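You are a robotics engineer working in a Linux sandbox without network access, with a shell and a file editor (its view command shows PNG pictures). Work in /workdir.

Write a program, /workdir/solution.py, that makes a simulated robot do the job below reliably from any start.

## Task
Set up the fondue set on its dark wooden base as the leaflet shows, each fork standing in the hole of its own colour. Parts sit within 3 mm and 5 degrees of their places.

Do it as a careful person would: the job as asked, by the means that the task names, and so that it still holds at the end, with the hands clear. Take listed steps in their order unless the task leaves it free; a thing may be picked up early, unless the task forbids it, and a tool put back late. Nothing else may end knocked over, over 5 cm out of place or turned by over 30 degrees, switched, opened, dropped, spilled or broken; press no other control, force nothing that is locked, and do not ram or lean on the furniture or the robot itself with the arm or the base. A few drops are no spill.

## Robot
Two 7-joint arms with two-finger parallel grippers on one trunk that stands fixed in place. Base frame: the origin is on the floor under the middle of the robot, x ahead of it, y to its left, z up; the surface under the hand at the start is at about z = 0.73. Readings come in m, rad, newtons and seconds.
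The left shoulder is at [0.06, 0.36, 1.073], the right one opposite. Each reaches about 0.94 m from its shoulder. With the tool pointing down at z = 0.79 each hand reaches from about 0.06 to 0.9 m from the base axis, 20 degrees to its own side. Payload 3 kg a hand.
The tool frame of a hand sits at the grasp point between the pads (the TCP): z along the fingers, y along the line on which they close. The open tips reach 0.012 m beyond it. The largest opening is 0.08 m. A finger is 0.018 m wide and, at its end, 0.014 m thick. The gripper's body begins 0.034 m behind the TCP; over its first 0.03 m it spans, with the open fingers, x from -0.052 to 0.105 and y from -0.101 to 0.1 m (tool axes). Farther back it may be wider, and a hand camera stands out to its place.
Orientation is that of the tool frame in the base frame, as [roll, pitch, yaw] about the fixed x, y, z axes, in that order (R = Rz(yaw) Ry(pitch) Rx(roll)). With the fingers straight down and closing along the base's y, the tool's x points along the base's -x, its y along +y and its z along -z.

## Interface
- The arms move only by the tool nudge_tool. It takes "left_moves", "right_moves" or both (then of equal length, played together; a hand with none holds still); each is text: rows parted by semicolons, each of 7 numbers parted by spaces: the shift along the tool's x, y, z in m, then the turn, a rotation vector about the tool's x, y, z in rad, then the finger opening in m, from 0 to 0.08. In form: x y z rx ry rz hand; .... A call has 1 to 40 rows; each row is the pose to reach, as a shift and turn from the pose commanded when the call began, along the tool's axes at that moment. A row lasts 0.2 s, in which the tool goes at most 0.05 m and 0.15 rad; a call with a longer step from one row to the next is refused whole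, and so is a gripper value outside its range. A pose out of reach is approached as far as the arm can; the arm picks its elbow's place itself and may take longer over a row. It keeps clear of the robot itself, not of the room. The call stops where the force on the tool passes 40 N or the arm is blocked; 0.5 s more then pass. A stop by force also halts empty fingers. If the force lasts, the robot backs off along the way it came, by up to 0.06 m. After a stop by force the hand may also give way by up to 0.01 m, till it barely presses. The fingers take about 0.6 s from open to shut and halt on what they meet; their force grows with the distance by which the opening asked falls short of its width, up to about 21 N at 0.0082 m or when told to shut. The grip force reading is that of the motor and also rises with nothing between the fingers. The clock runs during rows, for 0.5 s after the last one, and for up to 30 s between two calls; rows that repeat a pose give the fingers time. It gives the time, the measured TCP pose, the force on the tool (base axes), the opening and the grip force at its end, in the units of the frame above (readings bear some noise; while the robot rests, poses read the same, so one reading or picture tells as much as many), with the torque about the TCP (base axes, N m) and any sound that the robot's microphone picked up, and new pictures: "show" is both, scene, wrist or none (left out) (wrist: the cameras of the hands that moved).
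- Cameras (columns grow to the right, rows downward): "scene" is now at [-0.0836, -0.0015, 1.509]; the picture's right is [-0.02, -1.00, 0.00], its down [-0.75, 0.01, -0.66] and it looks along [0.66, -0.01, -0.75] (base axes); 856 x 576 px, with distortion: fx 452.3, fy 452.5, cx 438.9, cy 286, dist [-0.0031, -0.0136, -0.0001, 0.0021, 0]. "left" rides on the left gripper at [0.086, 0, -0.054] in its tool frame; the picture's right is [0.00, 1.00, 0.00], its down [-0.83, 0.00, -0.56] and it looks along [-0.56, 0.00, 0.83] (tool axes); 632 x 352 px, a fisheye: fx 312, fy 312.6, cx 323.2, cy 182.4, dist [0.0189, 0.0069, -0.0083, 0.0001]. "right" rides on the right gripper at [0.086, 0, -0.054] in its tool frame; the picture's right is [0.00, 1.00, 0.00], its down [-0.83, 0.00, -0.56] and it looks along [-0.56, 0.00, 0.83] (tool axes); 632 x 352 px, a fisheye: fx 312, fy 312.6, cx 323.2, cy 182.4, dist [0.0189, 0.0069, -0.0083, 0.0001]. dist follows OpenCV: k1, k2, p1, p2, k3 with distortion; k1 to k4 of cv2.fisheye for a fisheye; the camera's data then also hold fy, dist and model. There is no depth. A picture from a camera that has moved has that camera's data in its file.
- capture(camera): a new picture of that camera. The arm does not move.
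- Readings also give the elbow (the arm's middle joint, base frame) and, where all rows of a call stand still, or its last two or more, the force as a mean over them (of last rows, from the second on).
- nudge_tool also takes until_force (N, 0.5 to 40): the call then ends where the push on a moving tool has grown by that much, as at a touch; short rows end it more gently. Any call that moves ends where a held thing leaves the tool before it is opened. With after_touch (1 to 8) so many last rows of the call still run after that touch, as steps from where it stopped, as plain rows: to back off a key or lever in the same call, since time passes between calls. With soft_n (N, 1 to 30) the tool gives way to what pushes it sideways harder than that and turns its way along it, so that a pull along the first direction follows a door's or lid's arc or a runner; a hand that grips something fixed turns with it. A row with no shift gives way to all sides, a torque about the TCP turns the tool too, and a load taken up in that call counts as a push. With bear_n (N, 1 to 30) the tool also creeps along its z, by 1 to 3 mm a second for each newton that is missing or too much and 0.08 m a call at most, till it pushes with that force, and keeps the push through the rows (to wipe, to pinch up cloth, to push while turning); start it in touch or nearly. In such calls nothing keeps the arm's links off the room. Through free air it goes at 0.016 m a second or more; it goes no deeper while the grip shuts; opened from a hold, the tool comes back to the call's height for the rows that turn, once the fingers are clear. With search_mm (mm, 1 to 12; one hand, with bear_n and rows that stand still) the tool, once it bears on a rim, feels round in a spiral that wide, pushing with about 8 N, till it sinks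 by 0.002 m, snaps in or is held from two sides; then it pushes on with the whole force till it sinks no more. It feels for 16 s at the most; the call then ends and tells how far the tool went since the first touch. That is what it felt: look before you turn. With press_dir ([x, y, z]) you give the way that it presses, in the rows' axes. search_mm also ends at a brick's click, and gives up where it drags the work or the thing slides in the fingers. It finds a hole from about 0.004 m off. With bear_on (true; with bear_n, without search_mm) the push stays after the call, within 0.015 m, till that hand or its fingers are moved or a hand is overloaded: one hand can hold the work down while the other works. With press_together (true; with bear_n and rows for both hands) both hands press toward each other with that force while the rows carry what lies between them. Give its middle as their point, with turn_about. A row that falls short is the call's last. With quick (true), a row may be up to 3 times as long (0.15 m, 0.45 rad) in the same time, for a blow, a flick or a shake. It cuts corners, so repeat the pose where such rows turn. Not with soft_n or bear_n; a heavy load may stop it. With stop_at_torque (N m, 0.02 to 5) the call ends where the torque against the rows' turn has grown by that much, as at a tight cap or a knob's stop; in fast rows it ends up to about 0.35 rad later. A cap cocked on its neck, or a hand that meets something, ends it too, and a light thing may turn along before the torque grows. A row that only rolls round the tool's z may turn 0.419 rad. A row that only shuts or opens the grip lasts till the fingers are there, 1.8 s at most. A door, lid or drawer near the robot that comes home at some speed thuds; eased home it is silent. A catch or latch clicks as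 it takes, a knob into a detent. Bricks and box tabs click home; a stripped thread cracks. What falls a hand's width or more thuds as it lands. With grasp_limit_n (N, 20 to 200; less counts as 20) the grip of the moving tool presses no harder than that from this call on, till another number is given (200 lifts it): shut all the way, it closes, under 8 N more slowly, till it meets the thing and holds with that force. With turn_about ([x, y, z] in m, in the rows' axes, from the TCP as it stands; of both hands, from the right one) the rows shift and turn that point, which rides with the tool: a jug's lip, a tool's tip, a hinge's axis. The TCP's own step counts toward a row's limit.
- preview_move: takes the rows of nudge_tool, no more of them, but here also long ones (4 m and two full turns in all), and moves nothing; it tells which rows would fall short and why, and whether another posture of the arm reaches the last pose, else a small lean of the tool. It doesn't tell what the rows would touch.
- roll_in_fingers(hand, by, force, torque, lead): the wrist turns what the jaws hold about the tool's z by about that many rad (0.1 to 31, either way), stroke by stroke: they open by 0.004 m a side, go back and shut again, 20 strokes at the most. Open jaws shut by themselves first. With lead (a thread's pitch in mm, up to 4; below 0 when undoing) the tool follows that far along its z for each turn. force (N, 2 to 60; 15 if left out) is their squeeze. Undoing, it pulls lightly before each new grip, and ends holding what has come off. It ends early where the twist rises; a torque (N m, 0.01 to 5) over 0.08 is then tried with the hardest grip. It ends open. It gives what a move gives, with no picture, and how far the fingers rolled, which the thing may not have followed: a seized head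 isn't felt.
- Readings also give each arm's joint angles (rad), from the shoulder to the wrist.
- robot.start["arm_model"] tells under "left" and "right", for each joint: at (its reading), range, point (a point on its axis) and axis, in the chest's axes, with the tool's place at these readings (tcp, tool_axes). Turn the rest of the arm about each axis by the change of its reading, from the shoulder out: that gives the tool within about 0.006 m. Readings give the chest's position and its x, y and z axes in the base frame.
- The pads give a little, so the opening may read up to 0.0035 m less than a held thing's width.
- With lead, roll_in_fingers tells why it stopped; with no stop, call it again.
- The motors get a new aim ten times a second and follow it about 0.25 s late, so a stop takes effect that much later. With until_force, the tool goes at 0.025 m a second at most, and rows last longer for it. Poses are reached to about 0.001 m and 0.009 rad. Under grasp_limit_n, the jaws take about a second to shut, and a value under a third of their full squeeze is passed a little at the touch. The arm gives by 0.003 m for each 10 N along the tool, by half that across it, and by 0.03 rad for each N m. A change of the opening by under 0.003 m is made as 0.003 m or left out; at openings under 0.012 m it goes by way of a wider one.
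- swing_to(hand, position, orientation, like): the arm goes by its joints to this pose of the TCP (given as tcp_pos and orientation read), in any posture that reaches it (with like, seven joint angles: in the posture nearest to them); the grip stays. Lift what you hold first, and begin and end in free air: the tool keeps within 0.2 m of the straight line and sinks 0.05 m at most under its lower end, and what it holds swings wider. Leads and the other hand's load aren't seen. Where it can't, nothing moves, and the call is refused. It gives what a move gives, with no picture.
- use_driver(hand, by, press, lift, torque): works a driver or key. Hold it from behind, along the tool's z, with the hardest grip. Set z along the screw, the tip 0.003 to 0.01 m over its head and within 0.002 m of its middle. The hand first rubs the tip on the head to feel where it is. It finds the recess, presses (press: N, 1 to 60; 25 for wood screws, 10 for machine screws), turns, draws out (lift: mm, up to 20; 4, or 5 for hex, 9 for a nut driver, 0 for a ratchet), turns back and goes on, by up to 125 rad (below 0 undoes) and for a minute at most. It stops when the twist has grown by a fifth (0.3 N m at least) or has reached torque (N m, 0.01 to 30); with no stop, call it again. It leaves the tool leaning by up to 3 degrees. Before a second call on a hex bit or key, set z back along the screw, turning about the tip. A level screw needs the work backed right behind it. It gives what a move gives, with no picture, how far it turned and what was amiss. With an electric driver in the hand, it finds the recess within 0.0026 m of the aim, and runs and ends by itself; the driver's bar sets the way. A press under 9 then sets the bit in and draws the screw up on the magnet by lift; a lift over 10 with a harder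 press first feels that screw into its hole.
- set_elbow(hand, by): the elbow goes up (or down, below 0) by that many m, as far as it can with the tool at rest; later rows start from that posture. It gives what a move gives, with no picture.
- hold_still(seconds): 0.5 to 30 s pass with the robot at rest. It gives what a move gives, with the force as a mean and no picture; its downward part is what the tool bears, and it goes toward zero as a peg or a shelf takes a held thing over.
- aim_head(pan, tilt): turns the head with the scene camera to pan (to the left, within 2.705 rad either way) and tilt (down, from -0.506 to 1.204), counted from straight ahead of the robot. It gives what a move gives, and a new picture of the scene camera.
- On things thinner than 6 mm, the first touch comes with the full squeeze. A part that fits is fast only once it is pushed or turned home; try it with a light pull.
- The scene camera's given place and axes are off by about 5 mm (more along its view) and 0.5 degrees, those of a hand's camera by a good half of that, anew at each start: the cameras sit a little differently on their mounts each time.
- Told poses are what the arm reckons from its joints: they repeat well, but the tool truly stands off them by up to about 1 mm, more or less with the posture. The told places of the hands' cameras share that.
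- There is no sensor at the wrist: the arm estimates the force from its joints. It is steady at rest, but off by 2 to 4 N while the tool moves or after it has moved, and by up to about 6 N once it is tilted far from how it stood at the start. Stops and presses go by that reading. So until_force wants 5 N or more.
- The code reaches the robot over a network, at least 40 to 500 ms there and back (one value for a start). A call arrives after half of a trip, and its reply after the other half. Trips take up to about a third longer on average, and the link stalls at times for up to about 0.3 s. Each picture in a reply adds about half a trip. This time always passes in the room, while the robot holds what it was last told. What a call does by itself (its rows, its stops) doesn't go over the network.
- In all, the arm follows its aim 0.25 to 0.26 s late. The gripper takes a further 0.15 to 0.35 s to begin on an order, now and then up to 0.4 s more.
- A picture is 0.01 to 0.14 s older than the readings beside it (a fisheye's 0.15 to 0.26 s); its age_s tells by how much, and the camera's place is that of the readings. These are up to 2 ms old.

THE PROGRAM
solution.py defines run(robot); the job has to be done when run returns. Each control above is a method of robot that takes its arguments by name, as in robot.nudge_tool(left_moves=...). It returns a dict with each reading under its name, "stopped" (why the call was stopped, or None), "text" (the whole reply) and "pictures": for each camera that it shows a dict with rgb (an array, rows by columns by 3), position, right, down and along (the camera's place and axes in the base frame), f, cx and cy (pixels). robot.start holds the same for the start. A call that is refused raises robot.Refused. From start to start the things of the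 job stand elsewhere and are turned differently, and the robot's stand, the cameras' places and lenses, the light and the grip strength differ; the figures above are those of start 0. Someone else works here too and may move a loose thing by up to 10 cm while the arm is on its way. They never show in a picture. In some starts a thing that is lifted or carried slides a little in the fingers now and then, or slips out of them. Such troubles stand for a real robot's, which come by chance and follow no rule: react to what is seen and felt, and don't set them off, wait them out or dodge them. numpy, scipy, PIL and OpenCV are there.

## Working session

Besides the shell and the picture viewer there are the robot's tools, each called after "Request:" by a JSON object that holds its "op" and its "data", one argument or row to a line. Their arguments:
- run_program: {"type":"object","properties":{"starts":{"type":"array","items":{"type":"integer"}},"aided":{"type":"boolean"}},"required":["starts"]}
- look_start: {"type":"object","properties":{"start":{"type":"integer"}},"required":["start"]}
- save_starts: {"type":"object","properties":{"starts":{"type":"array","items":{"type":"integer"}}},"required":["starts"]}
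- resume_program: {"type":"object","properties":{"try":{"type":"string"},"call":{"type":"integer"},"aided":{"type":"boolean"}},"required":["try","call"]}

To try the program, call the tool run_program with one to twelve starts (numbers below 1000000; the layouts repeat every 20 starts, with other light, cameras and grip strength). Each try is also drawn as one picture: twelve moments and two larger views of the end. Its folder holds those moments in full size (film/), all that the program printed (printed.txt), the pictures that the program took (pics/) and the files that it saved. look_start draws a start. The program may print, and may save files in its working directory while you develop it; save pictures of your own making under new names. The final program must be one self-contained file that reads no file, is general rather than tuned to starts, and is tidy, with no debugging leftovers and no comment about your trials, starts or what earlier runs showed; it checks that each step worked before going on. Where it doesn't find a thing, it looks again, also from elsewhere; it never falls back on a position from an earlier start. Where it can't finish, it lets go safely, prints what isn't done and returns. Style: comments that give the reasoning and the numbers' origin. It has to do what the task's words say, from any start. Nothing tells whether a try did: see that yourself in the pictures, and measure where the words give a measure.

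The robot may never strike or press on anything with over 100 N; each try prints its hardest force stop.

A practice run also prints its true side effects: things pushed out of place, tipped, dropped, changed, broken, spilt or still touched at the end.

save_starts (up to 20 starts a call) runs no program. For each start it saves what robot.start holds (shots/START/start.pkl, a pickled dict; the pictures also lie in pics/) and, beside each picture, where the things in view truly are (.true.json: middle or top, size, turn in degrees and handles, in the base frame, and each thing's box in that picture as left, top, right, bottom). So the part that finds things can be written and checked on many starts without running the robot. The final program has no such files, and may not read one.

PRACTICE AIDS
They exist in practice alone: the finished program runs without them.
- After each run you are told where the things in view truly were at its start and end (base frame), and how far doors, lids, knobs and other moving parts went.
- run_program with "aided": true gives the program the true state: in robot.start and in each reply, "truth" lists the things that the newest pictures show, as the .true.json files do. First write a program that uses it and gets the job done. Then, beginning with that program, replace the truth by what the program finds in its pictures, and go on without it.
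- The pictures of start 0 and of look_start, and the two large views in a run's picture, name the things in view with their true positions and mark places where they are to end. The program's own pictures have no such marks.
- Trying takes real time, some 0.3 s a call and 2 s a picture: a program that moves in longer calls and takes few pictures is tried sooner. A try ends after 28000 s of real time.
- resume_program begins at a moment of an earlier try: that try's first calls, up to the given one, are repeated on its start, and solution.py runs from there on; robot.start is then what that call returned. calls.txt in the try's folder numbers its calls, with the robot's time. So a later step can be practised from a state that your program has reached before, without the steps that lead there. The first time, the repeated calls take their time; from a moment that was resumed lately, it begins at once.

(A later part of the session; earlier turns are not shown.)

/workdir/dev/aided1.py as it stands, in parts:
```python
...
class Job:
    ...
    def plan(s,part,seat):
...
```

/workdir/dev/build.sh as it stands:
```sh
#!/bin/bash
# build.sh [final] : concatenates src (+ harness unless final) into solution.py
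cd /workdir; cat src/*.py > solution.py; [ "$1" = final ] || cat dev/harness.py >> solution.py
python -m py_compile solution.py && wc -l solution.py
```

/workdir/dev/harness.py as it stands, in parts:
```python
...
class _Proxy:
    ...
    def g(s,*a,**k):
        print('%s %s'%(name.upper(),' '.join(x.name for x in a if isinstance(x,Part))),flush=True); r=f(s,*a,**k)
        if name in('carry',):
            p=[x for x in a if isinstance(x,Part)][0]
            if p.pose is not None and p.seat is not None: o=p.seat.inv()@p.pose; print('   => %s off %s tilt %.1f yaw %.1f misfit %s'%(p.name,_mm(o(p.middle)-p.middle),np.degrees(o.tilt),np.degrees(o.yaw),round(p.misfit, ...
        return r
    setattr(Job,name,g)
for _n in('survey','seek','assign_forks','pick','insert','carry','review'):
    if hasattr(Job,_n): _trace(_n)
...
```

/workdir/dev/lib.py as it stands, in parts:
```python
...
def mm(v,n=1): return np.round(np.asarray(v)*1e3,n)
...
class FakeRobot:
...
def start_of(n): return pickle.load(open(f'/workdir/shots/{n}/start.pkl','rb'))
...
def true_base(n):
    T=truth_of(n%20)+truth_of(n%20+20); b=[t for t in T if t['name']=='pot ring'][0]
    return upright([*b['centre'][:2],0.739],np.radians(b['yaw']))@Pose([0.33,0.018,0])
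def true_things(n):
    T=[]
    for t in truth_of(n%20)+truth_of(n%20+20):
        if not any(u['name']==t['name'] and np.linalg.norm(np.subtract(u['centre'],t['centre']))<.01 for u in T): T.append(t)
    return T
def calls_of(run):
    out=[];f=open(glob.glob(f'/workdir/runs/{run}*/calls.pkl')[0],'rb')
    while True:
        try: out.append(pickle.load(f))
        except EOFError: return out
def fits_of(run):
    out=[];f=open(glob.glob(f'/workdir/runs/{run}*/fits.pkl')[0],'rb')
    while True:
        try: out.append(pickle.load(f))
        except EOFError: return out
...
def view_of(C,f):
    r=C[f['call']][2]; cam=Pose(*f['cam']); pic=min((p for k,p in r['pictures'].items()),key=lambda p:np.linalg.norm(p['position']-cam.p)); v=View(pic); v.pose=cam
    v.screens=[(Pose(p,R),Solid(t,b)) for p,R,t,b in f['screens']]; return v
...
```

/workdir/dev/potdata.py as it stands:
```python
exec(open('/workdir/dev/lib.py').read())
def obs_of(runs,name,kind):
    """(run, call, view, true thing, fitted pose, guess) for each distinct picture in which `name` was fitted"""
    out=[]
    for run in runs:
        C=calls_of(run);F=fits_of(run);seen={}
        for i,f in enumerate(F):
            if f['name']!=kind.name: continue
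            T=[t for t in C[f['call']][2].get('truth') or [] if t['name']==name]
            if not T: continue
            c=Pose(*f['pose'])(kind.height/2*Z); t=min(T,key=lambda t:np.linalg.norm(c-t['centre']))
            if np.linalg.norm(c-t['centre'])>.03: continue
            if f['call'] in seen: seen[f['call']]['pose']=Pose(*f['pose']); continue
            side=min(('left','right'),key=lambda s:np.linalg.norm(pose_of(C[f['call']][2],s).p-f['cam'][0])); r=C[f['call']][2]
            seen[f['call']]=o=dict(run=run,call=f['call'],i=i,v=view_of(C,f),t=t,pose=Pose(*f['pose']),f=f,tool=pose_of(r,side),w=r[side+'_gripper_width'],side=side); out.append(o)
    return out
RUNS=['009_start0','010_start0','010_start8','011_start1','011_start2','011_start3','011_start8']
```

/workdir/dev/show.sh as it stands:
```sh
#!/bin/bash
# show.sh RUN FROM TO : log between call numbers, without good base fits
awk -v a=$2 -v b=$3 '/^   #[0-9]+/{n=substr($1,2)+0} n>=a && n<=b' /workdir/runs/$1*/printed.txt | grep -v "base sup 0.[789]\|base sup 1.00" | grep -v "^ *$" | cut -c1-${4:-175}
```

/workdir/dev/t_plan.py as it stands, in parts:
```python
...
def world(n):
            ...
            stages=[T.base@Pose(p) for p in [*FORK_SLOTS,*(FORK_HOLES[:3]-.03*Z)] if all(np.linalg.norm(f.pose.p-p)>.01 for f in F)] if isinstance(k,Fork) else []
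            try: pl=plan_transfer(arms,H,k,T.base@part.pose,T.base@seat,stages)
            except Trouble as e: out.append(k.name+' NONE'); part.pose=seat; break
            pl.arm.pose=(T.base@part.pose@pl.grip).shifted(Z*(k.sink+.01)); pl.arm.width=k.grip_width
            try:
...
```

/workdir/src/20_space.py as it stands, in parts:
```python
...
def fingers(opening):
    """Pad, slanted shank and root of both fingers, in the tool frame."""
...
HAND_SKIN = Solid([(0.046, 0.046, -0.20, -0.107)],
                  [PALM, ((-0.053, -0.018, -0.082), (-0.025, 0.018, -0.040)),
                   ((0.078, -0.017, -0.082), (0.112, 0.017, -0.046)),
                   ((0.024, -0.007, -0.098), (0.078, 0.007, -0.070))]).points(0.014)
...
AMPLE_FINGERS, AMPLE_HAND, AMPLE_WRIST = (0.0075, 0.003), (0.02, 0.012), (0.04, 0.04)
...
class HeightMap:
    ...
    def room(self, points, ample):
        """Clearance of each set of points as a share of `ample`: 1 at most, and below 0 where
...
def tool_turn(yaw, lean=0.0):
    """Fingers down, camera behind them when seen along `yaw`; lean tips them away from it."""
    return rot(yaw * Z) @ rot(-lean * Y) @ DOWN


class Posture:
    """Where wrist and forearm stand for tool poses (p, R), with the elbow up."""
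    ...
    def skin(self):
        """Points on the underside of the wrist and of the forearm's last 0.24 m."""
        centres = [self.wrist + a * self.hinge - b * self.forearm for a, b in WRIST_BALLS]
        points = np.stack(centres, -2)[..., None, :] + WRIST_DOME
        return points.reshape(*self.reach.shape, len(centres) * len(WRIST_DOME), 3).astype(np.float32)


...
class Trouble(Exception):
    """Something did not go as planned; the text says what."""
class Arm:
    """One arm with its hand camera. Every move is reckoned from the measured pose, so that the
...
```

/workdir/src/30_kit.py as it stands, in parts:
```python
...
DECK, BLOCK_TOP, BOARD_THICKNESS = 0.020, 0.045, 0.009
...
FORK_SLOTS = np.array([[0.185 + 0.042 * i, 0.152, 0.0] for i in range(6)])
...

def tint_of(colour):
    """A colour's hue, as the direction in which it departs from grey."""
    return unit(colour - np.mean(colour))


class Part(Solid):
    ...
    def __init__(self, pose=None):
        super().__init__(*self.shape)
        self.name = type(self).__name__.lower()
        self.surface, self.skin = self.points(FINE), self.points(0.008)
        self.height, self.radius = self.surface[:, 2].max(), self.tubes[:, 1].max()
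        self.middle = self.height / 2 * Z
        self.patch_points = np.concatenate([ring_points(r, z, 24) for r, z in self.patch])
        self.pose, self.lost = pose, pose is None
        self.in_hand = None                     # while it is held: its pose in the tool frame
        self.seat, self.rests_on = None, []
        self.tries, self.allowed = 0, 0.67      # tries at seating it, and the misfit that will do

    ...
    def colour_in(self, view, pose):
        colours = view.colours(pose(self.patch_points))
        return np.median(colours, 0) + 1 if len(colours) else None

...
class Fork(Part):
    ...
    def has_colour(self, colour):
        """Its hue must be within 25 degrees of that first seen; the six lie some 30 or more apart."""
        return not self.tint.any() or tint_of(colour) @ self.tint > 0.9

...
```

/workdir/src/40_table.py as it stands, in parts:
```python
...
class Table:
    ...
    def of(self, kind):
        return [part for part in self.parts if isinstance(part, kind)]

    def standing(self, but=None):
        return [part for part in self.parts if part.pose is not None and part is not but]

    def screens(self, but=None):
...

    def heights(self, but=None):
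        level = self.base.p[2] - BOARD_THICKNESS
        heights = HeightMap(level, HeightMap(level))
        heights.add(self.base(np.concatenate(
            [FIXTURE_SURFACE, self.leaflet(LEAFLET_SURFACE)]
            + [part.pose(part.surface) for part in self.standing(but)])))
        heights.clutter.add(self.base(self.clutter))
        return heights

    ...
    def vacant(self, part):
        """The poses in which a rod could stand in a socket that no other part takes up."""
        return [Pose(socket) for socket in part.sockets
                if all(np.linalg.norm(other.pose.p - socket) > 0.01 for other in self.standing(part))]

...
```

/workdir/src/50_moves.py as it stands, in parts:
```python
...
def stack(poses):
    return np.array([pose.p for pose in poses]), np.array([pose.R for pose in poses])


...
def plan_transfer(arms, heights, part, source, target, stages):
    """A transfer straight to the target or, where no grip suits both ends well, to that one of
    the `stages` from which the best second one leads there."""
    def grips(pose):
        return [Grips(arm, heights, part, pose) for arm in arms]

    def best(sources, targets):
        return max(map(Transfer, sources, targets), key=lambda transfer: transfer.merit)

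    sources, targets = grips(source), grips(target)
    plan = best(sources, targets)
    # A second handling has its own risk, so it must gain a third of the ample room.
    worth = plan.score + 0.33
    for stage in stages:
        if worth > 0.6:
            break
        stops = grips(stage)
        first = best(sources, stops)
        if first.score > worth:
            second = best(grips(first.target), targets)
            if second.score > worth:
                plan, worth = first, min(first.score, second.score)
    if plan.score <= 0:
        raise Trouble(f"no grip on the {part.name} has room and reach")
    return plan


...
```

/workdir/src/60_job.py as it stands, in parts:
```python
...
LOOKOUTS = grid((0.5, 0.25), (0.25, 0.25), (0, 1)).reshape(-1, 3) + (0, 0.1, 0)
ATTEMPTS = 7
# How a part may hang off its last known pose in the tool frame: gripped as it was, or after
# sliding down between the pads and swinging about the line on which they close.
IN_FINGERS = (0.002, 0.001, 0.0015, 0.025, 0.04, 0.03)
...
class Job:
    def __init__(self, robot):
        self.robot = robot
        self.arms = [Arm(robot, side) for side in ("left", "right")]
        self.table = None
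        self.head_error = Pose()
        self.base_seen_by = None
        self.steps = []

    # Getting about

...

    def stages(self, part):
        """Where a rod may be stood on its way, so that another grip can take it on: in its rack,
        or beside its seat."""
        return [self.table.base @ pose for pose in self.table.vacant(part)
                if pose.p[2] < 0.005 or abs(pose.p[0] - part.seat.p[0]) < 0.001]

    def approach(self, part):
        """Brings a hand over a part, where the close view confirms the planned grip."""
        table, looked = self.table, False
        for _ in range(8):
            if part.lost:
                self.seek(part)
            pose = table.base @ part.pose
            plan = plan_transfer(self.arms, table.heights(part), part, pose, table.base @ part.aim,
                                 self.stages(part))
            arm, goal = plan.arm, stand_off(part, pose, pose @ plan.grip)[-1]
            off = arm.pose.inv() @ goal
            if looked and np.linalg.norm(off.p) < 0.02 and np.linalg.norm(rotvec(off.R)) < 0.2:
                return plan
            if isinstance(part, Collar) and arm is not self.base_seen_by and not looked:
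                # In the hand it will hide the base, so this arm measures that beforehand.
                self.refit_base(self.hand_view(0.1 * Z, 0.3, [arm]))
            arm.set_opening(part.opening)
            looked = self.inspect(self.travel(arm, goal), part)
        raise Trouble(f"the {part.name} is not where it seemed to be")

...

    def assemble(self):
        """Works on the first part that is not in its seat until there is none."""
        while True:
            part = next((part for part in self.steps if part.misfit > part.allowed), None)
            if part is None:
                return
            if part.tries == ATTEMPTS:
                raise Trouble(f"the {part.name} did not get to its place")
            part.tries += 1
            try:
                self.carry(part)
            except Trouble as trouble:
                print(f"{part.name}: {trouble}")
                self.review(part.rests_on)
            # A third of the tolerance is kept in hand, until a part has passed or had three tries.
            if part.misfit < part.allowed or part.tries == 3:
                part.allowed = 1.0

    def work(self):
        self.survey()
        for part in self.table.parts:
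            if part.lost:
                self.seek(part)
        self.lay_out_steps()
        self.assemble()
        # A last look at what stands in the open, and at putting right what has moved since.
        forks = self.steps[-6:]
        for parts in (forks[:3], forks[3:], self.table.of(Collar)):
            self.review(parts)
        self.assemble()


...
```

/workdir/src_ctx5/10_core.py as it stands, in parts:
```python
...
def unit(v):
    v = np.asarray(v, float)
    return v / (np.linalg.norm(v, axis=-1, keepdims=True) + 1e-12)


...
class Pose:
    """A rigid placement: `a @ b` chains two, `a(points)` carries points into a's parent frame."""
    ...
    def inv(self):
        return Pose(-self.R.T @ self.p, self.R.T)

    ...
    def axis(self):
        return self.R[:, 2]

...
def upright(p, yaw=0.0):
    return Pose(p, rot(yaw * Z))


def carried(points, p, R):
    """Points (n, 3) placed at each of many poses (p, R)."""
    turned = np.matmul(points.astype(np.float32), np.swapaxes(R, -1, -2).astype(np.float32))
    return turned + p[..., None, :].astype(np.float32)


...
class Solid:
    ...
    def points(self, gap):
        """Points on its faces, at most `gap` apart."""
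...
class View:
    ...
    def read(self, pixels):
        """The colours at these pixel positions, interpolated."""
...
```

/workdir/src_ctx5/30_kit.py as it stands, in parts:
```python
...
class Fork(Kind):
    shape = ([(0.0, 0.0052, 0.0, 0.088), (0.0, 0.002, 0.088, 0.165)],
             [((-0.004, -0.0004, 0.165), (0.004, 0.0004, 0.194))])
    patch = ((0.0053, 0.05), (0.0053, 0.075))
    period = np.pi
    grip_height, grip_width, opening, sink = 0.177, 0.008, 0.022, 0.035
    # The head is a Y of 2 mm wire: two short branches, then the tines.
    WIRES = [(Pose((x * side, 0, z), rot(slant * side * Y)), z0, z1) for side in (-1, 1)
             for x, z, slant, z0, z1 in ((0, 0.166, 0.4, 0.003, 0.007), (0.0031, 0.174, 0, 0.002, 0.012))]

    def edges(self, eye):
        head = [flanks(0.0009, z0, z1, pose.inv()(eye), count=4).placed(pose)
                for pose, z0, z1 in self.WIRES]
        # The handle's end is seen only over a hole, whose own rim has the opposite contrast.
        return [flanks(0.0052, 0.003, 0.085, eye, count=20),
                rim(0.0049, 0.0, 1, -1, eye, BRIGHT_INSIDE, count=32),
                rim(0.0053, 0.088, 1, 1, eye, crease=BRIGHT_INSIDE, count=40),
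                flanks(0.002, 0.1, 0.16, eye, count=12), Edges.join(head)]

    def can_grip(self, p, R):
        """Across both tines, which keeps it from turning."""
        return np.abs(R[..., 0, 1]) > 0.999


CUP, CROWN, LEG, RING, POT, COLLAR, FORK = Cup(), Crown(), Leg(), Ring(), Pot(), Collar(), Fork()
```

```bash
cd /workdir && sed -i 's/patch = ((0.0053, 0.05), (0.0053, 0.075))/patch = ((0.001, 0.045), (0.001, 0.06), (0.001, 0.075))/' src/30_kit.py
cat > /tmp/t.py <<'EOF'
exec(open('/workdir/dev/potdata.py').read())
for run in ['010_start0','011_start1','011_start3','011_start2','011_start8']:
    C=calls_of(run); H=[]
    for f in fits_of(run):
        if f['name']!='fork': continue
        v=view_of(C,f); c=FORK.colour_in(v,Pose(*f['pose']))
        if c is None: continue
        t=tint_of(c); H.append(np.degrees(np.arctan2(t@unit([0,1,-1]),t@unit([2,-1,-1]))))
    print(run,np.round(H[:6]),sorted(set(np.round(H[6:]).astype(int).tolist())))
EOF
python /tmp/t.py
```

```text
010_start0 [-126.   40.  -45.   23.    8.   91.] [-138, -137, -136, -128, -124, -64, -63, -62, -61, -60, -59, -38, 5, 6, 7, 11, 24, 25, 40, 42, 43, 104, 116, 117, 118]
011_start1 [-134.   43.  -66.   24.    7.  105.] [5, 6, 11, 42, 45, 46, 85]
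011_start3 [-134.   45.  -58.   24.    6.  107.] [5, 7, 11, 39, 40, 42, 45, 46, 47, 66, 67, 87, 115, 122, 125]
011_start2 [-132.   43.  -48.   24.    8.   99.] []
011_start8 [-134.   44.  -65.   23.    7.  107.] []
```

Request:
{"op": "look_start", "data": {
  "start": 4
}}

```text
clock: 0.0
left_tcp_pos: [0.6186, 0.2427, 1.0151]
left_orientation: [3.141, 0.002, -3.141]
left_contact_force: [0.0, 0.0, 0.0]
left_torque: [0.0, 0.0, 0.0]
left_gripper_width: 0.0799
left_grasp_force: 0.0
left_joint angles: [0.119, 0.126, 0.091, 2.061, -0.014, 0.955, 0.218]
left_elbow: [0.179, 0.3377, 1.3759]
right_tcp_pos: [0.5665, -0.3197, 1.0644]
right_orientation: [-3.141, -0.002, 3.14]
right_contact_force: [0.0, 0.0, 0.0]
right_torque: [0.0, 0.0, 0.0]
right_gripper_width: 0.0799
right_grasp_force: 0.1
right_joint angles: [0.021, -0.108, 0.058, 2.215, 0.007, 1.037, 0.075]
right_elbow: [0.1072, -0.354, 1.396]
chest position: [0.0, 0.0, 1.073]
chest axes: [[1.0, 0.0, 0.0], [0.0, 1.0, 0.0], [0.0, 0.0, 1.0]]
head pan, tilt: [-0.002, 0.812]
pictures: runs/012_start4/pics/000_scene.png, runs/012_start4/pics/000_right.png, runs/012_start4/pics/000_left.png
```

View /workdir/runs/012_start4/pics/000_scene.png

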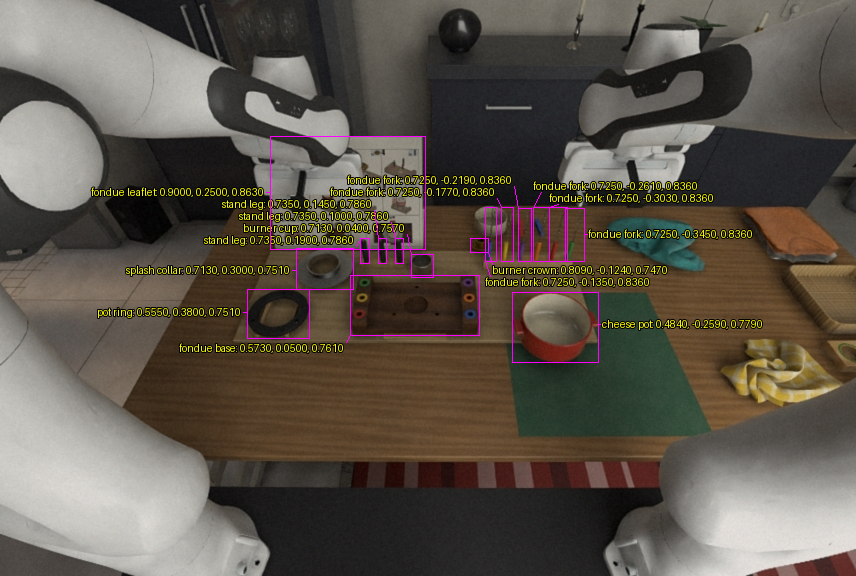

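```bash
cd /workdir && cat > /tmp/t.py <<'EOF'
import sys; sys.argv=['x']
__name__='x'
exec(open('/workdir/dev/t_plan.py').read())
for n in (4,6,19):
    B=true_base(n); print(n,mm(B.p),np.degrees(B.yaw))
    for t in true_things(n):
        if t['name'] in('burner cup','burner crown','cheese pot'): print('  ',t['name'],mm(B.inv()(t['centre'])),t['tilt'])
EOF
python /tmp/t.py
```

```text
4 [573.  50. 739.] -90.0
   burner cup [ 10. 140.  18.] 0
   burner crown [174. 236.   8.] 13
   cheese pot [309. -89.  40.] 0
6 [ 677. -200.  739.] 90.0
   burner cup [331. 203.  18.] 0
   burner crown [ 30. 152.  12.] 0
   cheese pot [287. -31.  40.] 0
19 [ 677. -100.  739.] 90.0
   burner cup [206.  91.  18.] 0
   burner crown [ 36. 134.  12.] 0
   cheese pot [362.  25.  40.] 0
```

```bash
cd /workdir && cat > /tmp/t.py <<'EOF'
import sys; sys.argv=['x']
__name__='x'
exec(open('/workdir/dev/t_plan.py').read())
T=world(4); st=start_of(4); arms=[Arm(FakeRobot(st),s) for s in('left','right')]
cr=T.of(Crown)[0]; T.of(Cup)[0].pose=Pose(.01*Z); pose=T.base@cr.pose; print(mm(pose.p),pose.axis)
T.leaflet=upright([-.2,.332,-.009],np.pi)
F=T.of(Fork)
for nrem in range(4):
    for f in F[:nrem]: f.pose=None
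    H=T.heights(cr)
    for arm in arms:
        res=[]
        for lean in np.radians(np.arange(-60,61,7.5)):
            rise=0.009*abs(np.sin(lean))+.012*(np.cos(lean)-1)
            G=[pose@upright((0,0,0),t)@Pose((0,0,.0245+rise),tool_turn(0,lean)) for t in np.radians(np.arange(0,360,3.75))]
            p,R=stack(G); P=Posture(arm,p,R)
            s=np.array([P.ease,H.room(carried(fingers(.052).points(.007),p,R),AMPLE_FINGERS),H.room(carried(HAND_SKIN,p,R),AMPLE_HAND),H.room(P.skin(),AMPLE_WRIST)])
            i=np.argmax(s.min(0)); res.append((s[:,i].min(),np.degrees(lean).round(),i*3.75,s[:,i].round(2)))
        print(nrem,arm.side,[ (float(r[1]),r[2],r[3]) for r in sorted(res,key=lambda r:-r[0])[:3]])
EOF
python /tmp/t.py
```

```text
[ 806.3 -124.   735.3] [0.22495105 0.         0.97437006]
0 left [(-60.0, np.float64(52.5), array([-1.86,  1.  , -0.03,  0.33])), (-53.0, np.float64(52.5), array([-2.02,  1.  , -0.28,  0.67])), (-30.0, np.float64(120.0), array([-1.77,  1.  , -2.08,  0.33]))]
0 right [(15.0, np.float64(15.0), array([-0.2 ,  1.  ,  0.33, -0.29])), (-15.0, np.float64(105.0), array([-0.3 ,  1.  ,  0.67, -0.36])), (-22.0, np.float64(108.75), array([ 0.33,  1.  ,  0.33, -0.43]))]
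1 left [(-60.0, np.float64(75.0), array([-0.79,  1.  , -0.02,  1.  ])), (-53.0, np.float64(71.25), array([-1.07,  1.  ,  0.65,  1.  ])), (45.0, np.float64(251.25), array([-1.34,  1.  , -1.27,  1.  ]))]
1 right [(-22.0, np.float64(108.75), array([0.33, 1.  , 0.33, 0.01])), (22.0, np.float64(288.75), array([0.33, 1.  , 0.33, 0.01])), (-15.0, np.float64(108.75), array([-0.21,  1.  ,  1.  ,  0.22]))]
2 left [(-60.0, np.float64(108.75), array([-0.48,  1.  ,  0.33, -0.2 ])), (-53.0, np.float64(105.0), array([-0.54,  1.  ,  0.33,  0.72])), (-45.0, np.float64(105.0), array([-0.76,  1.  ,  0.67,  1.  ]))]
2 right [(38.0, np.float64(285.0), array([0.96, 1.  , 1.  , 1.  ])), (-45.0, np.float64(97.5), array([0.79, 1.  , 1.  , 1.  ])), (-38.0, np.float64(101.25), array([0.78, 1.  , 1.  , 1.  ]))]
3 left [(-60.0, np.float64(108.75), array([-0.48,  1.  ,  0.33, -0.2 ])), (-53.0, np.float64(105.0), array([-0.54,  1.  ,  0.33,  0.72])), (-45.0, np.float64(105.0), array([-0.76,  1.  ,  0.67,  1.  ]))]
3 right [(-30.0, np.float64(116.25), array([1., 1., 1., 1.])), (-22.0, np.float64(146.25), array([1., 1., 1., 1.])), (22.0, np.float64(326.25), array([1., 1., 1., 1.]))]
```

```bash
cd /workdir && python - <<'EOF'
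s=open('src/40_table.py').read()
s=s.replace('''    def standing(self, but=None):
        return [part for part in self.parts if part.pose is not None and part is not but]
''','''    def standing(self, *but):
        return [part for part in self.parts if part.pose is not None and part not in but]
''')
s=s.replace("def heights(self, but=None):","def heights(self, *but):").replace("for part in self.standing(but)])))\n        heights.clutter","for part in self.standing(*but)])))\n        heights.clutter")
open('src/40_table.py','w').write(s)
s=open('src/50_moves.py').read()
s=s.replace('''    if plan.score <= 0:
        raise Trouble(f"no grip on the {part.name} has room and reach")
    return plan
''','''    return plan
''')
open('src/50_moves.py','w').write(s)
s=open('dev/t_plan.py').read()
s=s.replace('''            try: pl=plan_transfer(arms,H,k,T.base@part.pose,T.base@seat,stages)
            except Trouble as e: out.append(k.name+' NONE'); part.pose=seat; break
''','''            pl=plan_transfer(arms,H,k,T.base@part.pose,T.base@seat,stages)
            if pl.score<=0: out.append(k.name+' NONE'); part.pose=seat; break
''')
open('dev/t_plan.py','w').write(s)
EOF
cat > /tmp/t.py <<'EOF'
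import sys; sys.argv=['x']
__name__='x'
exec(open('/workdir/dev/t_plan.py').read())
for n in (6,19,2,3,5,13):
    T=world(n); st=start_of(n); arms=[Arm(FakeRobot(st),s) for s in('left','right')]
    c=T.of(Cup)[0]; pose=T.base@c.pose; F=sorted(T.of(Fork),key=lambda f:np.linalg.norm(f.pose.p-c.pose.p))
    for k in range(4):
        H=T.heights(c,*F[:k]); pl=plan_transfer(arms,H,c,pose,T.base@Pose(.01*Z),[]); g=pose@pl.grip; p,R=g.p[None],g.R[None]; P=Posture(pl.arm,p,R)
        print(n,k,pl.arm.side,'%.2f'%pl.score,'lean %.0f'%np.degrees(np.arccos(-g.axis[2])),np.array([P.ease,H.room(carried(fingers(c.opening).points(.007),p,R),AMPLE_FINGERS),H.room(carried(HAND_SKIN,p,R),AMPLE_HAND),H.room(P.skin(),AMPLE_WRIST)]).ravel().round(2))
        if pl.score>.6: break
EOF
python /tmp/t.py
```

```text
6 0 right 0.33 lean 8 [1.   1.   0.33 1.  ]
6 1 right 0.67 lean 8 [1.   1.   0.67 1.  ]
19 0 right 0.21 lean 15 [1.   0.33 0.33 0.21]
19 1 right 0.30 lean 0 [1.   0.33 0.33 0.3 ]
19 2 right 0.33 lean 0 [1.   0.33 0.33 0.67]
19 3 right 0.33 lean 0 [1.   0.67 0.33 1.  ]
2 0 right 0.67 lean 15 [0.71 1.   0.67 1.  ]
3 0 right 0.67 lean 15 [0.7  1.   0.67 1.  ]
5 0 right 0.67 lean 0 [1.   1.   0.67 1.  ]
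13 0 right 0.67 lean 15 [1.   1.   0.67 1.  ]
```

```bash
cd /workdir && python - <<'EOF'
s=open('src/60_job.py').read()
s=s.replace('''            pose = table.base @ part.pose
            plan = plan_transfer(self.arms, table.heights(part), part, pose, table.base @ part.aim,
                                 self.stages(part))
            arm, goal''','''            pose, plan = table.base @ part.pose, self.plan(part)
            if plan.score < LEAST_SCORE and self.make_room(part):
                looked = False
                continue
            if plan.score <= 0:
                raise Trouble(f"no grip on the {part.name} has room and reach")
            arm, goal''')
s=s.replace('''    def stages(self, part):
        """Where a rod may be stood on its way, so that another grip can take it on: in its rack,
        or beside its seat."""
        return [self.table.base @ pose for pose in self.table.vacant(part)
                if pose.p[2] < 0.005 or abs(pose.p[0] - part.seat.p[0]) < 0.001]
''','''    def plan(self, part, without=()):
        """The transfer of a part toward its seat, as if the parts `without` were not there. A rod
        may be stood in its rack or beside its seat on the way, for another grip to take it on."""
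        table = self.table
        stages = [table.base @ pose for pose in table.vacant(part)
                  if pose.p[2] < DECK / 4 or abs(pose.p[0] - part.seat.p[0]) < 0.001]
        return plan_transfer(self.arms, table.heights(part, *without), part, table.base @ part.pose,
                             table.base @ part.aim, stages)

    def stand(self, fork, socket):
        """Takes a fork to a socket that is not its seat."""
        seat, fork.seat = fork.seat, socket
        try:
            self.assemble([fork])
        finally:
            fork.seat, fork.tries = seat, 0

    def make_room(self, part):
        """Where the tall forks keep the wrist from a round part, stands the nearest ones in the
        base for a while. Tells whether it did."""
        table = self.table
        forks = sorted((fork for fork in table.of(Fork) if part.circles and fork not in self.aside),
                       key=lambda fork: np.linalg.norm(fork.pose.p - part.pose.p))[:3]
        count = next((n for n in range(1, len(forks) + 1) if self.plan(part, forks[:n]).score > 0.3), 0)
        for fork in forks[:count]:
            # Not in its own hole, as that step comes later; and far from the part, yet near by.
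            holes = [pose for pose in table.vacant(fork)
                     if pose.p[2] > DECK / 4 and np.linalg.norm(pose.p - fork.seat.p) > 0.01]
            self.aside[fork] = Pose(min(FORK_SLOTS, key=lambda slot: np.linalg.norm(slot - fork.pose.p)))
            self.stand(fork, max(holes, key=lambda pose: np.linalg.norm(pose.p - part.pose.p)
                                 - 0.9 * np.linalg.norm(pose.p - fork.pose.p)))
        return count > 0
''')
s=s.replace('''    def assemble(self):
        """Works on the first part that is not in its seat until there is none."""
        while True:
            part = next((part for part in self.steps if part.misfit > part.allowed), None)''','''    def assemble(self, steps):
        """Works on the first of these parts that is not in its seat until there is none."""
        while True:
            part = next((part for part in steps if part.misfit > part.allowed), None)''')
s=s.replace('''                part.allowed = 1.0
''','''                part.allowed = 1.0
            while self.aside and part.circles and part.misfit < part.allowed:
                self.stand(*self.aside.popitem())
''')
s=s.replace("self.assemble()","self.assemble(self.steps)")
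s=s.replace('''        self.steps = []
''','''        self.steps = []
        self.aside = {}                 # forks that are stood out of the way, with their slots
''')
s=s.replace('''ATTEMPTS = 7
''','''ATTEMPTS = 7
LEAST_SCORE = 0.15              # a grip with less of the ample room is worth moving forks for
''')
s=s.replace("fork.seat, fork.tries = seat, 0","fork.seat, fork.tries, fork.allowed = seat, 0, AIMED_MISFIT")
open('src/60_job.py','w').write(s)
s=open('src/30_kit.py').read()
s=s.replace("self.tries, self.allowed = 0, 0.67      # tries at seating it, and the misfit that will do","self.tries, self.allowed = 0, AIMED_MISFIT")
s=s.replace('''

def tint_of''','''
AIMED_MISFIT = 0.67             # a third of the job's tolerance is kept in hand for errors of sight


def tint_of''',1)
s=s.replace('''        """Its hue must be within 25 degrees of that first seen; the six lie some 30 or more apart."""
        return not self.tint.any() or tint_of(colour) @ self.tint > 0.9''','''        """Its hue must be near that first seen; light and distance move it by up to 30 degrees."""
        return not self.tint.any() or tint_of(colour) @ self.tint > np.cos(np.radians(40))''')
open('src/30_kit.py','w').write(s)
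s=open('dev/harness.py').read()
s=s.replace("'carry','review'","'carry','review','stand'")
open('dev/harness.py','w').write(s)
EOF
sed -n '/^GREY/,/^class Part/p' src/30_kit.py; dev/build.sh
```

```text
GREY = (0.6, 1.5)               # blue over red of a colourless thing in any light; wood has 0.5

AIMED_MISFIT = 0.67             # a third of the job's tolerance is kept in hand for errors of sight


def tint_of(colour):
    """A colour's hue, as the direction in which it departs from grey."""
    return unit(colour - np.mean(colour))


class Part(Solid):
1853 solution.py
```

Request:
{"op": "run_program", "data": {
  "starts": [3],
  "aided": true
}}

```text
start 3: the program ran to its end; ended at 570 s after 192 calls; force stops 0; side effects: none; picture: runs/013_start3/film.png
truly, at the start (base frame, m): burner cup middle [0.463, 0.13, 0.757], turned -61.0 degrees; burner crown middle [0.551, -0.088, 0.751], turned -102.0 degrees; stand leg middle [0.515, -0.2, 0.786], turned 90.0 degrees; stand leg middle [0.515, -0.245, 0.786], turned 90.0 degrees; stand leg middle [0.515, -0.29, 0.786], turned 90.0 degrees; pot ring middle [0.695, -0.48, 0.751], turned 90.0 degrees; cheese pot middle [0.656, 0.201, 0.779], turned -174.0 degrees; splash collar middle [0.537, -0.4, 0.751], turned 90.0 degrees; fondue fork middle [0.525, 0.203, 0.836], turned 90.0 degrees; fondue fork middle [0.525, 0.077, 0.836], turned 90.0 degrees; fondue fork middle [0.525, 0.245, 0.836], turned 90.0 degrees; fondue fork middle [0.525, 0.035, 0.836], turned 90.0 degrees; fondue fork middle [0.525, 0.161, 0.836], turned 90.0 degrees; fondue fork middle [0.525, 0.119, 0.836], turned 90.0 degrees; fondue base middle [0.677, -0.15, 0.761], turned 90.0 degrees; fondue parts board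 middle [0.615, -0.15, 0.749], turned 90.0 degrees
truly, at the end (base frame, m): burner cup middle [0.676, -0.15, 0.767], turned -98.0 degrees; burner crown middle [0.677, -0.15, 0.79], turned -29.0 degrees; stand leg middle [0.707, -0.201, 0.794], turned 94.0 degrees; stand leg middle [0.618, -0.15, 0.794], turned 92.0 degrees; pot ring middle [0.677, -0.15, 0.833], turned -150.0 degrees; cheese pot middle [0.677, -0.151, 0.871], turned -90.0 degrees; splash collar middle [0.676, -0.151, 0.915], turned 119.0 degrees; fondue fork middle [0.727, -0.277, 0.846], turned 89.0 degrees; fondue fork middle [0.677, -0.276, 0.846], turned 90.0 degrees; fondue fork middle [0.627, -0.277, 0.846], turned 90.0 degrees; fondue fork middle [0.727, -0.023, 0.846], turned 90.0 degrees; fondue fork middle [0.677, -0.023, 0.846], turned 90.0 degrees; fondue fork middle [0.627, -0.023, 0.846], turned 90.0 degrees; teal t-shirt middle [0.418, 0.528, 0.752], its own corners (two of the hem, then the upper outer ends) [[0.376, 0.548, 0.731], [0.411, 0.514, 0.752], [0.334, 0.595, 0.733], [0.386, 0.454, 0.731]], the middle of its top edge [0.517, 0.606, 0.734], 24% lying open; fondue leaflet middle [0.344, -0.413, 0.863], turned 90.0 degrees
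0.31 p [ 675.5 -150.   738.7] d [ 0.  -0.2  0.1] tilt 0.0 yaw 90.0 
      fit[166] fork sup 0.56 view 0.75 p [626.8 -22.2 748.7] d [ 1.2  0.8 -0. ] tilt 0.7 yaw 89.9 | vs truth [-1.1  0.2 -0.3] tilt 0.0 yaw 90.0
   => fork off [ 0.1 -0.3 -0. ] tilt 0.7 yaw -0.0 misfit 0.14
REVIEW 
   #189 t558 R rows 11 {'show': 'wrist'} -> p [ 603.6 -235.9 1040.2] F [ 0.8 -3.6 -2. ] w 18.0  
      fit[167] base sup 0.90 view 0.55 p [ 674.9 -148.9  738.7] d [-0.6  1.1 -0.1] tilt 0.0 yaw 89.9 
      fit[168] fork sup 0.78 view 0.54 p [ 724.1 -276.3  748.6] d [-0.5 -0.3 -0. ] tilt 0.4 yaw 90.0 | vs truth [-2.4  1.2 -0.4] tilt 0.0 yaw 89.0
      fit[169] base sup 0.92 view 0.56 p [ 674.9 -148.9  738.7] d [ 0. -0. -0.] tilt 0.0 yaw 89.9 
      fit[170] fork sup 0.85 view 0.76 p [ 675.2 -275.9  748.7] d [ 0.6  0.1 -0. ] tilt 0.4 yaw 89.9 | vs truth [-2.1  0.7 -0.3] tilt 0.0 yaw 90.0
      fit[171] base sup 0.92 view 0.56 p [ 674.9 -148.9  738.7] d [-0. -0. -0.] tilt 0.0 yaw 89.9 
      fit[172] fork sup 0.74 view 0.76 p [ 625.9 -275.4  748.6] d [-0.2 -0.3  0. ] tilt 0.3 yaw 90.0 | vs truth [-1.6  1.5 -0.4] tilt 0.0 yaw 90.0
REVIEW 
   #190 t562 R rows 11 {'show': 'wrist'} -> p [ 605.   -63.2 1039.4] F [ 2.2 -1.  -3.4] w 18.0  
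      fit[173] base sup 0.89 view 0.50 p [ 675.8 -150.7  738.6] d [ 0.9 -1.9 -0. ] tilt 0.1 yaw 89.9 
      fit[174] fork sup 0.87 view 0.54 p [725.1 -24.4 748.4] d [-0.8 -0.3 -0.1] tilt 0.2 yaw 89.9 | vs truth [-1.6 -1.3 -0.6] tilt 0.0 yaw 90.0
      fit[175] base sup 0.90 view 0.54 p [ 675.9 -150.7  738.6] d [ 0.   0.  -0.1] tilt 0.0 yaw 89.9 
      fit[176] fork sup 0.83 view 0.76 p [675.9 -24.1 748.5] d [-0.7  0.1 -0. ] tilt 0.0 yaw 89.9 | vs truth [-1.2 -1.  -0.5] tilt 0.0 yaw 90.0
      fit[177] base sup 0.90 view 0.54 p [ 675.9 -150.7  738.6] d [ 0. -0. -0.] tilt 0.0 yaw 89.9 
      fit[178] fork sup 0.76 view 0.76 p [626.8 -22.5 748.5] d [-0.4  0.4 -0. ] tilt 0.4 yaw 89.9 | vs truth [-0.7  0.1 -0.5] tilt 0.0 yaw 90.0
REVIEW 
   #191 t565 R rows 8 {'show': 'wrist'} -> p [ 597.1 -172.5 1109.4] F [ 2.5 -1.9 -0.6] w 18.0  
      fit[179] base sup 0.93 view 0.59 p [ 675.3 -150.8  738.2] d [-0.6 -0.  -0.3] tilt 0.0 yaw 90.0 
      fit[180] collar sup 0.83 view 1.00 p [ 675.4 -151.   902.9] d [0.8 0.1 0.7] tilt 0.2 yaw 30.0 | vs truth [-0.7  0.  -0.1] tilt 0.0 yaw 119.0
   #192 t570 R rows 20 {} -> p [ 420.8 -620.1 1118.7] F [-0.1 -2.8 -0.7] w 18.0  
TROUBLES ['#49 the leg has slid too far in the fingers to be carried']
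END calls 192 real 765 s cpu 69 s
```

View /workdir/runs/013_start3/film.png

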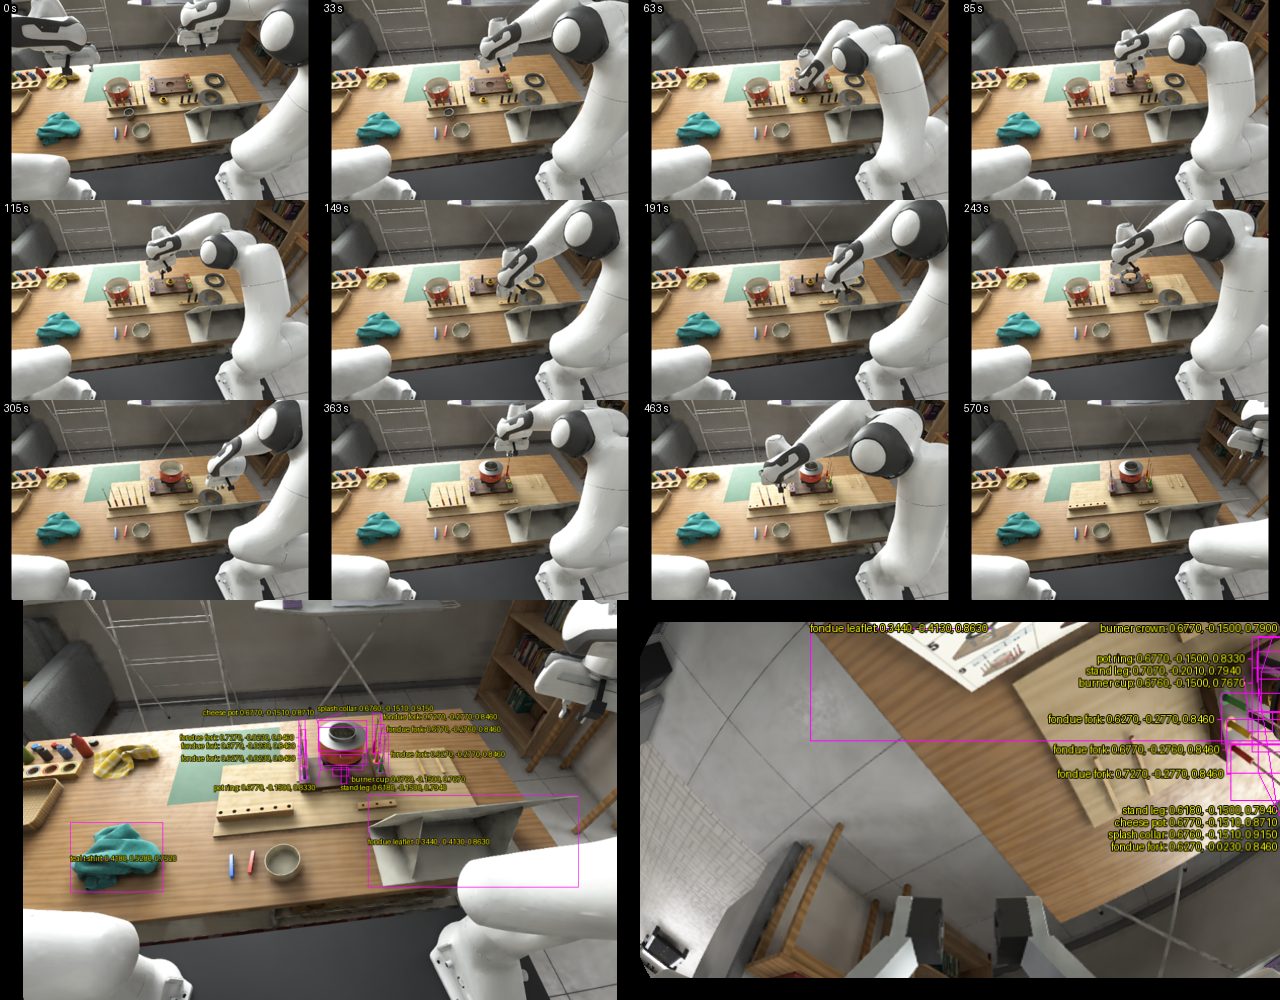

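```bash
cd /workdir && dev/show.sh 013_start3 44 66 190; grep "=>" runs/013_start3/printed.txt
```

```text
   #44 t126 R rows 3 {} -> p [708.1 -98.2 816.4] F [ 1.2 -2.9 -1. ] w 29.9  
   #45 t128 R rows 10 {'show': 'wrist'} -> p [708.5 -98.4 886.1] F [ 0.  -1.9 -1.1] w 29.9  
      fit[38] leg sup 0.95 view 1.00 p [705.8 -98.7 750.8] d [ 0.1 -0.2  0.1] tilt 0.2 yaw 67.5 | vs truth [-1.2  0.5  0.3] tilt 0.0 yaw 68.0
   => leg off [-0.2 -0.   0.1] tilt 0.2 yaw -22.5 misfit 0.06
CARRY leg
   plan leg right score 1.00 lean 8 target [-51. -29.  12.]
   #46 t132 R rows 12 {'show': 'wrist'} -> p [ 514.1 -243.7  877.2] F [ 0.1 -1.5 -1.4] w 29.9  
      fit[39] leg sup 0.93 view 1.00 p [ 514.3 -244.6  742.5] d [ 0.1 -0.   0.2] tilt 0.3 yaw 90.0 | vs truth [-0.6  0.6 -0. ] tilt 0.0 yaw 90.0
   plan leg right score 1.00 lean 8 target [-51. -29.  12.]
PICK leg
   #47 t136 R rows 18 {'until_force': 8} -> p [ 515.8 -244.1  807.9] F [ 0.7 -1.9  0. ] w 29.9  
   #48 t138 R rows 3 {} -> p [ 515.8 -244.1  808. ] F [ 1.  -2.3  0.4] w 14.8  
   #49 t139 R rows 7 {'show': 'wrist'} -> p [ 515.1 -244.4  845.3] F [ 0.7 -2.9 -2.2] w 14.0  
      fit[40] leg sup 0.79 view 1.00 p [ 514.4 -245.5  760.4] d [  1.7  -0.4 -19.4] tilt 0.8 yaw 90.0 held4 tcp [ 0.5 -0.8 85. ] | vs truth [-1.1 -0.3  0.9] tilt 1.0 yaw 94.0
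INSERT leg
   #50 t141 R rows 3 {'show': 'wrist'} -> p [ 516.5 -243.1  866.2] F [ 0.4  0.2 -1.7] w 14.0  
      fit[41] leg sup 0.81 view 1.00 p [ 514.5 -244.   781.3] d [-0.  -0.   0.1] tilt 0.3 yaw 90.1 held0 tcp [ 0.6 -0.9 84.8] | vs truth [-1.3  0.2  0.8] tilt 1.0 yaw 94.0
   #51 t144 R rows 10 {'until_force': 8, 'show': 'wrist'} -> p [ 517.2 -243.7  843.3] F [ 1.3 -1.  -0.4] w 14.0  
      fit[43] leg sup 0.78 view 1.00 p [ 515.2 -244.5  758.8] d [-0.1 -0.   0.3] tilt 0.2 yaw 90.1 held0 tcp [ 0.8 -1.1 84.6] | vs truth [-0.7 -0.4  1.3] tilt 1.0 yaw 94.0
   #52 t146 R rows 4 {'until_force': 8, 'show': 'wrist'} -> p [ 517.1 -244.2  838. ] F [ 0.6 -1.3  0.8] w 14.0  
      fit[45] leg sup 0.77 view 1.00 p [ 515.1 -245.2  753.5] d [-0.1 -0.1  0.1] tilt 0.2 yaw 90.1 held0 tcp [ 0.8 -1.1 84.5] | vs truth [-0.7 -0.1  1. ] tilt 1.0 yaw 94.0
   #53 t149 R rows 14 {'until_force': 6} -> p [ 517.9 -244.3  828.3] F [ 0.7 -2.3 -1.3] w 14.0 TOUCH 
   #54 t150 R rows 1 {} -> p [ 517.2 -244.3  829.1] F [ 0.8 -1.7 -3.1] w 14.0  
   #55 t151 R rows 3 {} -> p [ 517.1 -244.3  829.1] F [ 0.7 -1.9 -2.1] w 29.9  
   #56 t154 R rows 10 {'show': 'wrist'} -> p [ 517.7 -243.9  898.9] F [ 0.2 -1.4 -0.7] w 29.9  
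      fit[47] leg sup 0.92 view 1.00 p [ 514.5 -245.5  741.9] d [-0.8 -0.6  0.3] tilt 0.3 yaw 90.1 | vs truth [-0.7 -0.4 -0.6] tilt 0.0 yaw 94.0
leg: the leg has slid too far in the fingers to be carried
REVIEW 
CARRY leg
   plan leg right score 1.00 lean 8 target [-51. -30.  12.]
   #57 t156 R rows 3 {'show': 'wrist'} -> p [ 513.8 -244.8  877.6] F [-0.7 -2.  -0.5] w 29.9  
      fit[48] leg sup 0.91 view 1.00 p [ 514.5 -245.1  742.2] d [-0.   0.3  0.3] tilt 0.3 yaw 90.1 | vs truth [-0.7 -0.1 -0.3] tilt 0.0 yaw 94.0
   plan leg right score 1.00 lean 8 target [-51. -30.  12.]
PICK leg
   #58 t160 R rows 18 {'until_force': 8} -> p [ 515.6 -245.5  807.4] F [ 0.8 -3.5  0.1] w 29.9  
   #59 t162 R rows 3 {} -> p [ 515.3 -245.5  807.2] F [-0.9 -0.6 -1.5] w 14.8  
   #60 t163 R rows 7 {'show': 'wrist'} -> p [ 515.3 -245.6  845. ] F [ 1.8 -3.7 -1.9] w 14.8  
      fit[49] leg sup 0.78 view 0.89 p [ 514.9 -245.4  780.8] d [ 1.  -0.1  0.7] tilt 0.5 yaw 90.3 held0 tcp [ 0.  -0.3 64.2] | vs truth [-0.4  0.4  0.3] tilt 0.0 yaw 94.0
INSERT leg
   #61 t167 R rows 11 {'show': 'wrist'} -> p [ 707.7 -200.9  852. ] F [ 0.8 -1.8 -1.2] w 14.8  
      fit[50] leg sup 0.80 view 0.88 p [ 706.3 -201.4  788.2] d [-0.1 -0.2  0.4] tilt 0.2 yaw 90.2 held0 tcp [ 0.3 -0.5 63.9] | vs truth [-1.8 -0.3  0.7] tilt 1.0 yaw 94.0
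   #62 t170 R rows 9 {'until_force': 8, 'show': 'wrist'} -> p [ 707.7 -200.5  832.3] F [ 0.  -1.1 -2.9] w 14.8  
      fit[52] leg sup 0.84 view 0.88 p [ 706.5 -200.7  768.7] d [ 0.  -0.1  0.3] tilt 0.3 yaw 90.2 held0 tcp [ 0.5 -0.7 63.6] | vs truth [-1.7  0.4  1.2] tilt 1.0 yaw 94.0
   #63 t172 R rows 4 {'until_force': 8, 'show': 'wrist'} -> p [ 707.3 -199.6  826.1] F [ 0.2 -2.  -0.9] w 14.8  
      fit[54] leg sup 0.84 view 0.88 p [ 706.  -200.3  762.5] d [-0.1 -0.1  0.2] tilt 0.4 yaw 90.2 held0 tcp [ 0.6 -0.9 63.4] | vs truth [-1.3 -0.2  1. ] tilt 1.0 yaw 94.0
   #64 t175 R rows 14 {'until_force': 6} -> p [ 707.3 -199.5  815.3] F [-0.5 -2.6 -1.1] w 14.8 TOUCH 
   #65 t176 R rows 1 {} -> p [ 707.2 -199.6  815.8] F [-1.  -1.8 -1.9] w 14.8  
   #66 t178 R rows 3 {} -> p [ 707.4 -199.6  815.7] F [-1.2 -2.  -1.1] w 29.5  
   => cup off [-0.8  0.5 -0.6] tilt 0.5 yaw -127.5 misfit 0.39
   => crown off [-0.5  0.4  0.7] tilt 0.4 yaw -29.1 misfit 0.3
   => leg off [-0.2 -0.   0.1] tilt 0.2 yaw -22.5 misfit 0.06
   => leg off [-0.  -0.1  0.1] tilt 0.1 yaw -0.0 misfit 0.06
   => leg off [ 0.5 -0.8 -0. ] tilt 1.1 yaw 0.0 misfit 0.32
   => ring off [-0.2  0.3  0.3] tilt 0.5 yaw -0.2 misfit 0.15
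   => pot off [-1.   0.8  1.4] tilt 0.4 yaw -0.3 misfit 0.63
   => collar off [-0.3  0.7 -0.5] tilt 0.2 yaw -60.0 misfit 0.32
   => fork off [ 0.1  0.1 -0. ] tilt 0.1 yaw 0.1 misfit 0.05
   => fork off [ 0.5 -0.   0.1] tilt 0.4 yaw 0.0 misfit 0.17
   => fork off [ 0.2  0.  -0.1] tilt 0.9 yaw -0.0 misfit 0.17
   => fork off [-0.2 -0.3  0. ] tilt 0.2 yaw -0.0 misfit 0.13
   => fork off [-0.6 -0.3  0. ] tilt 0.2 yaw 0.0 misfit 0.23
   => fork off [ 0.1 -0.3 -0. ] tilt 0.7 yaw -0.0 misfit 0.14
```

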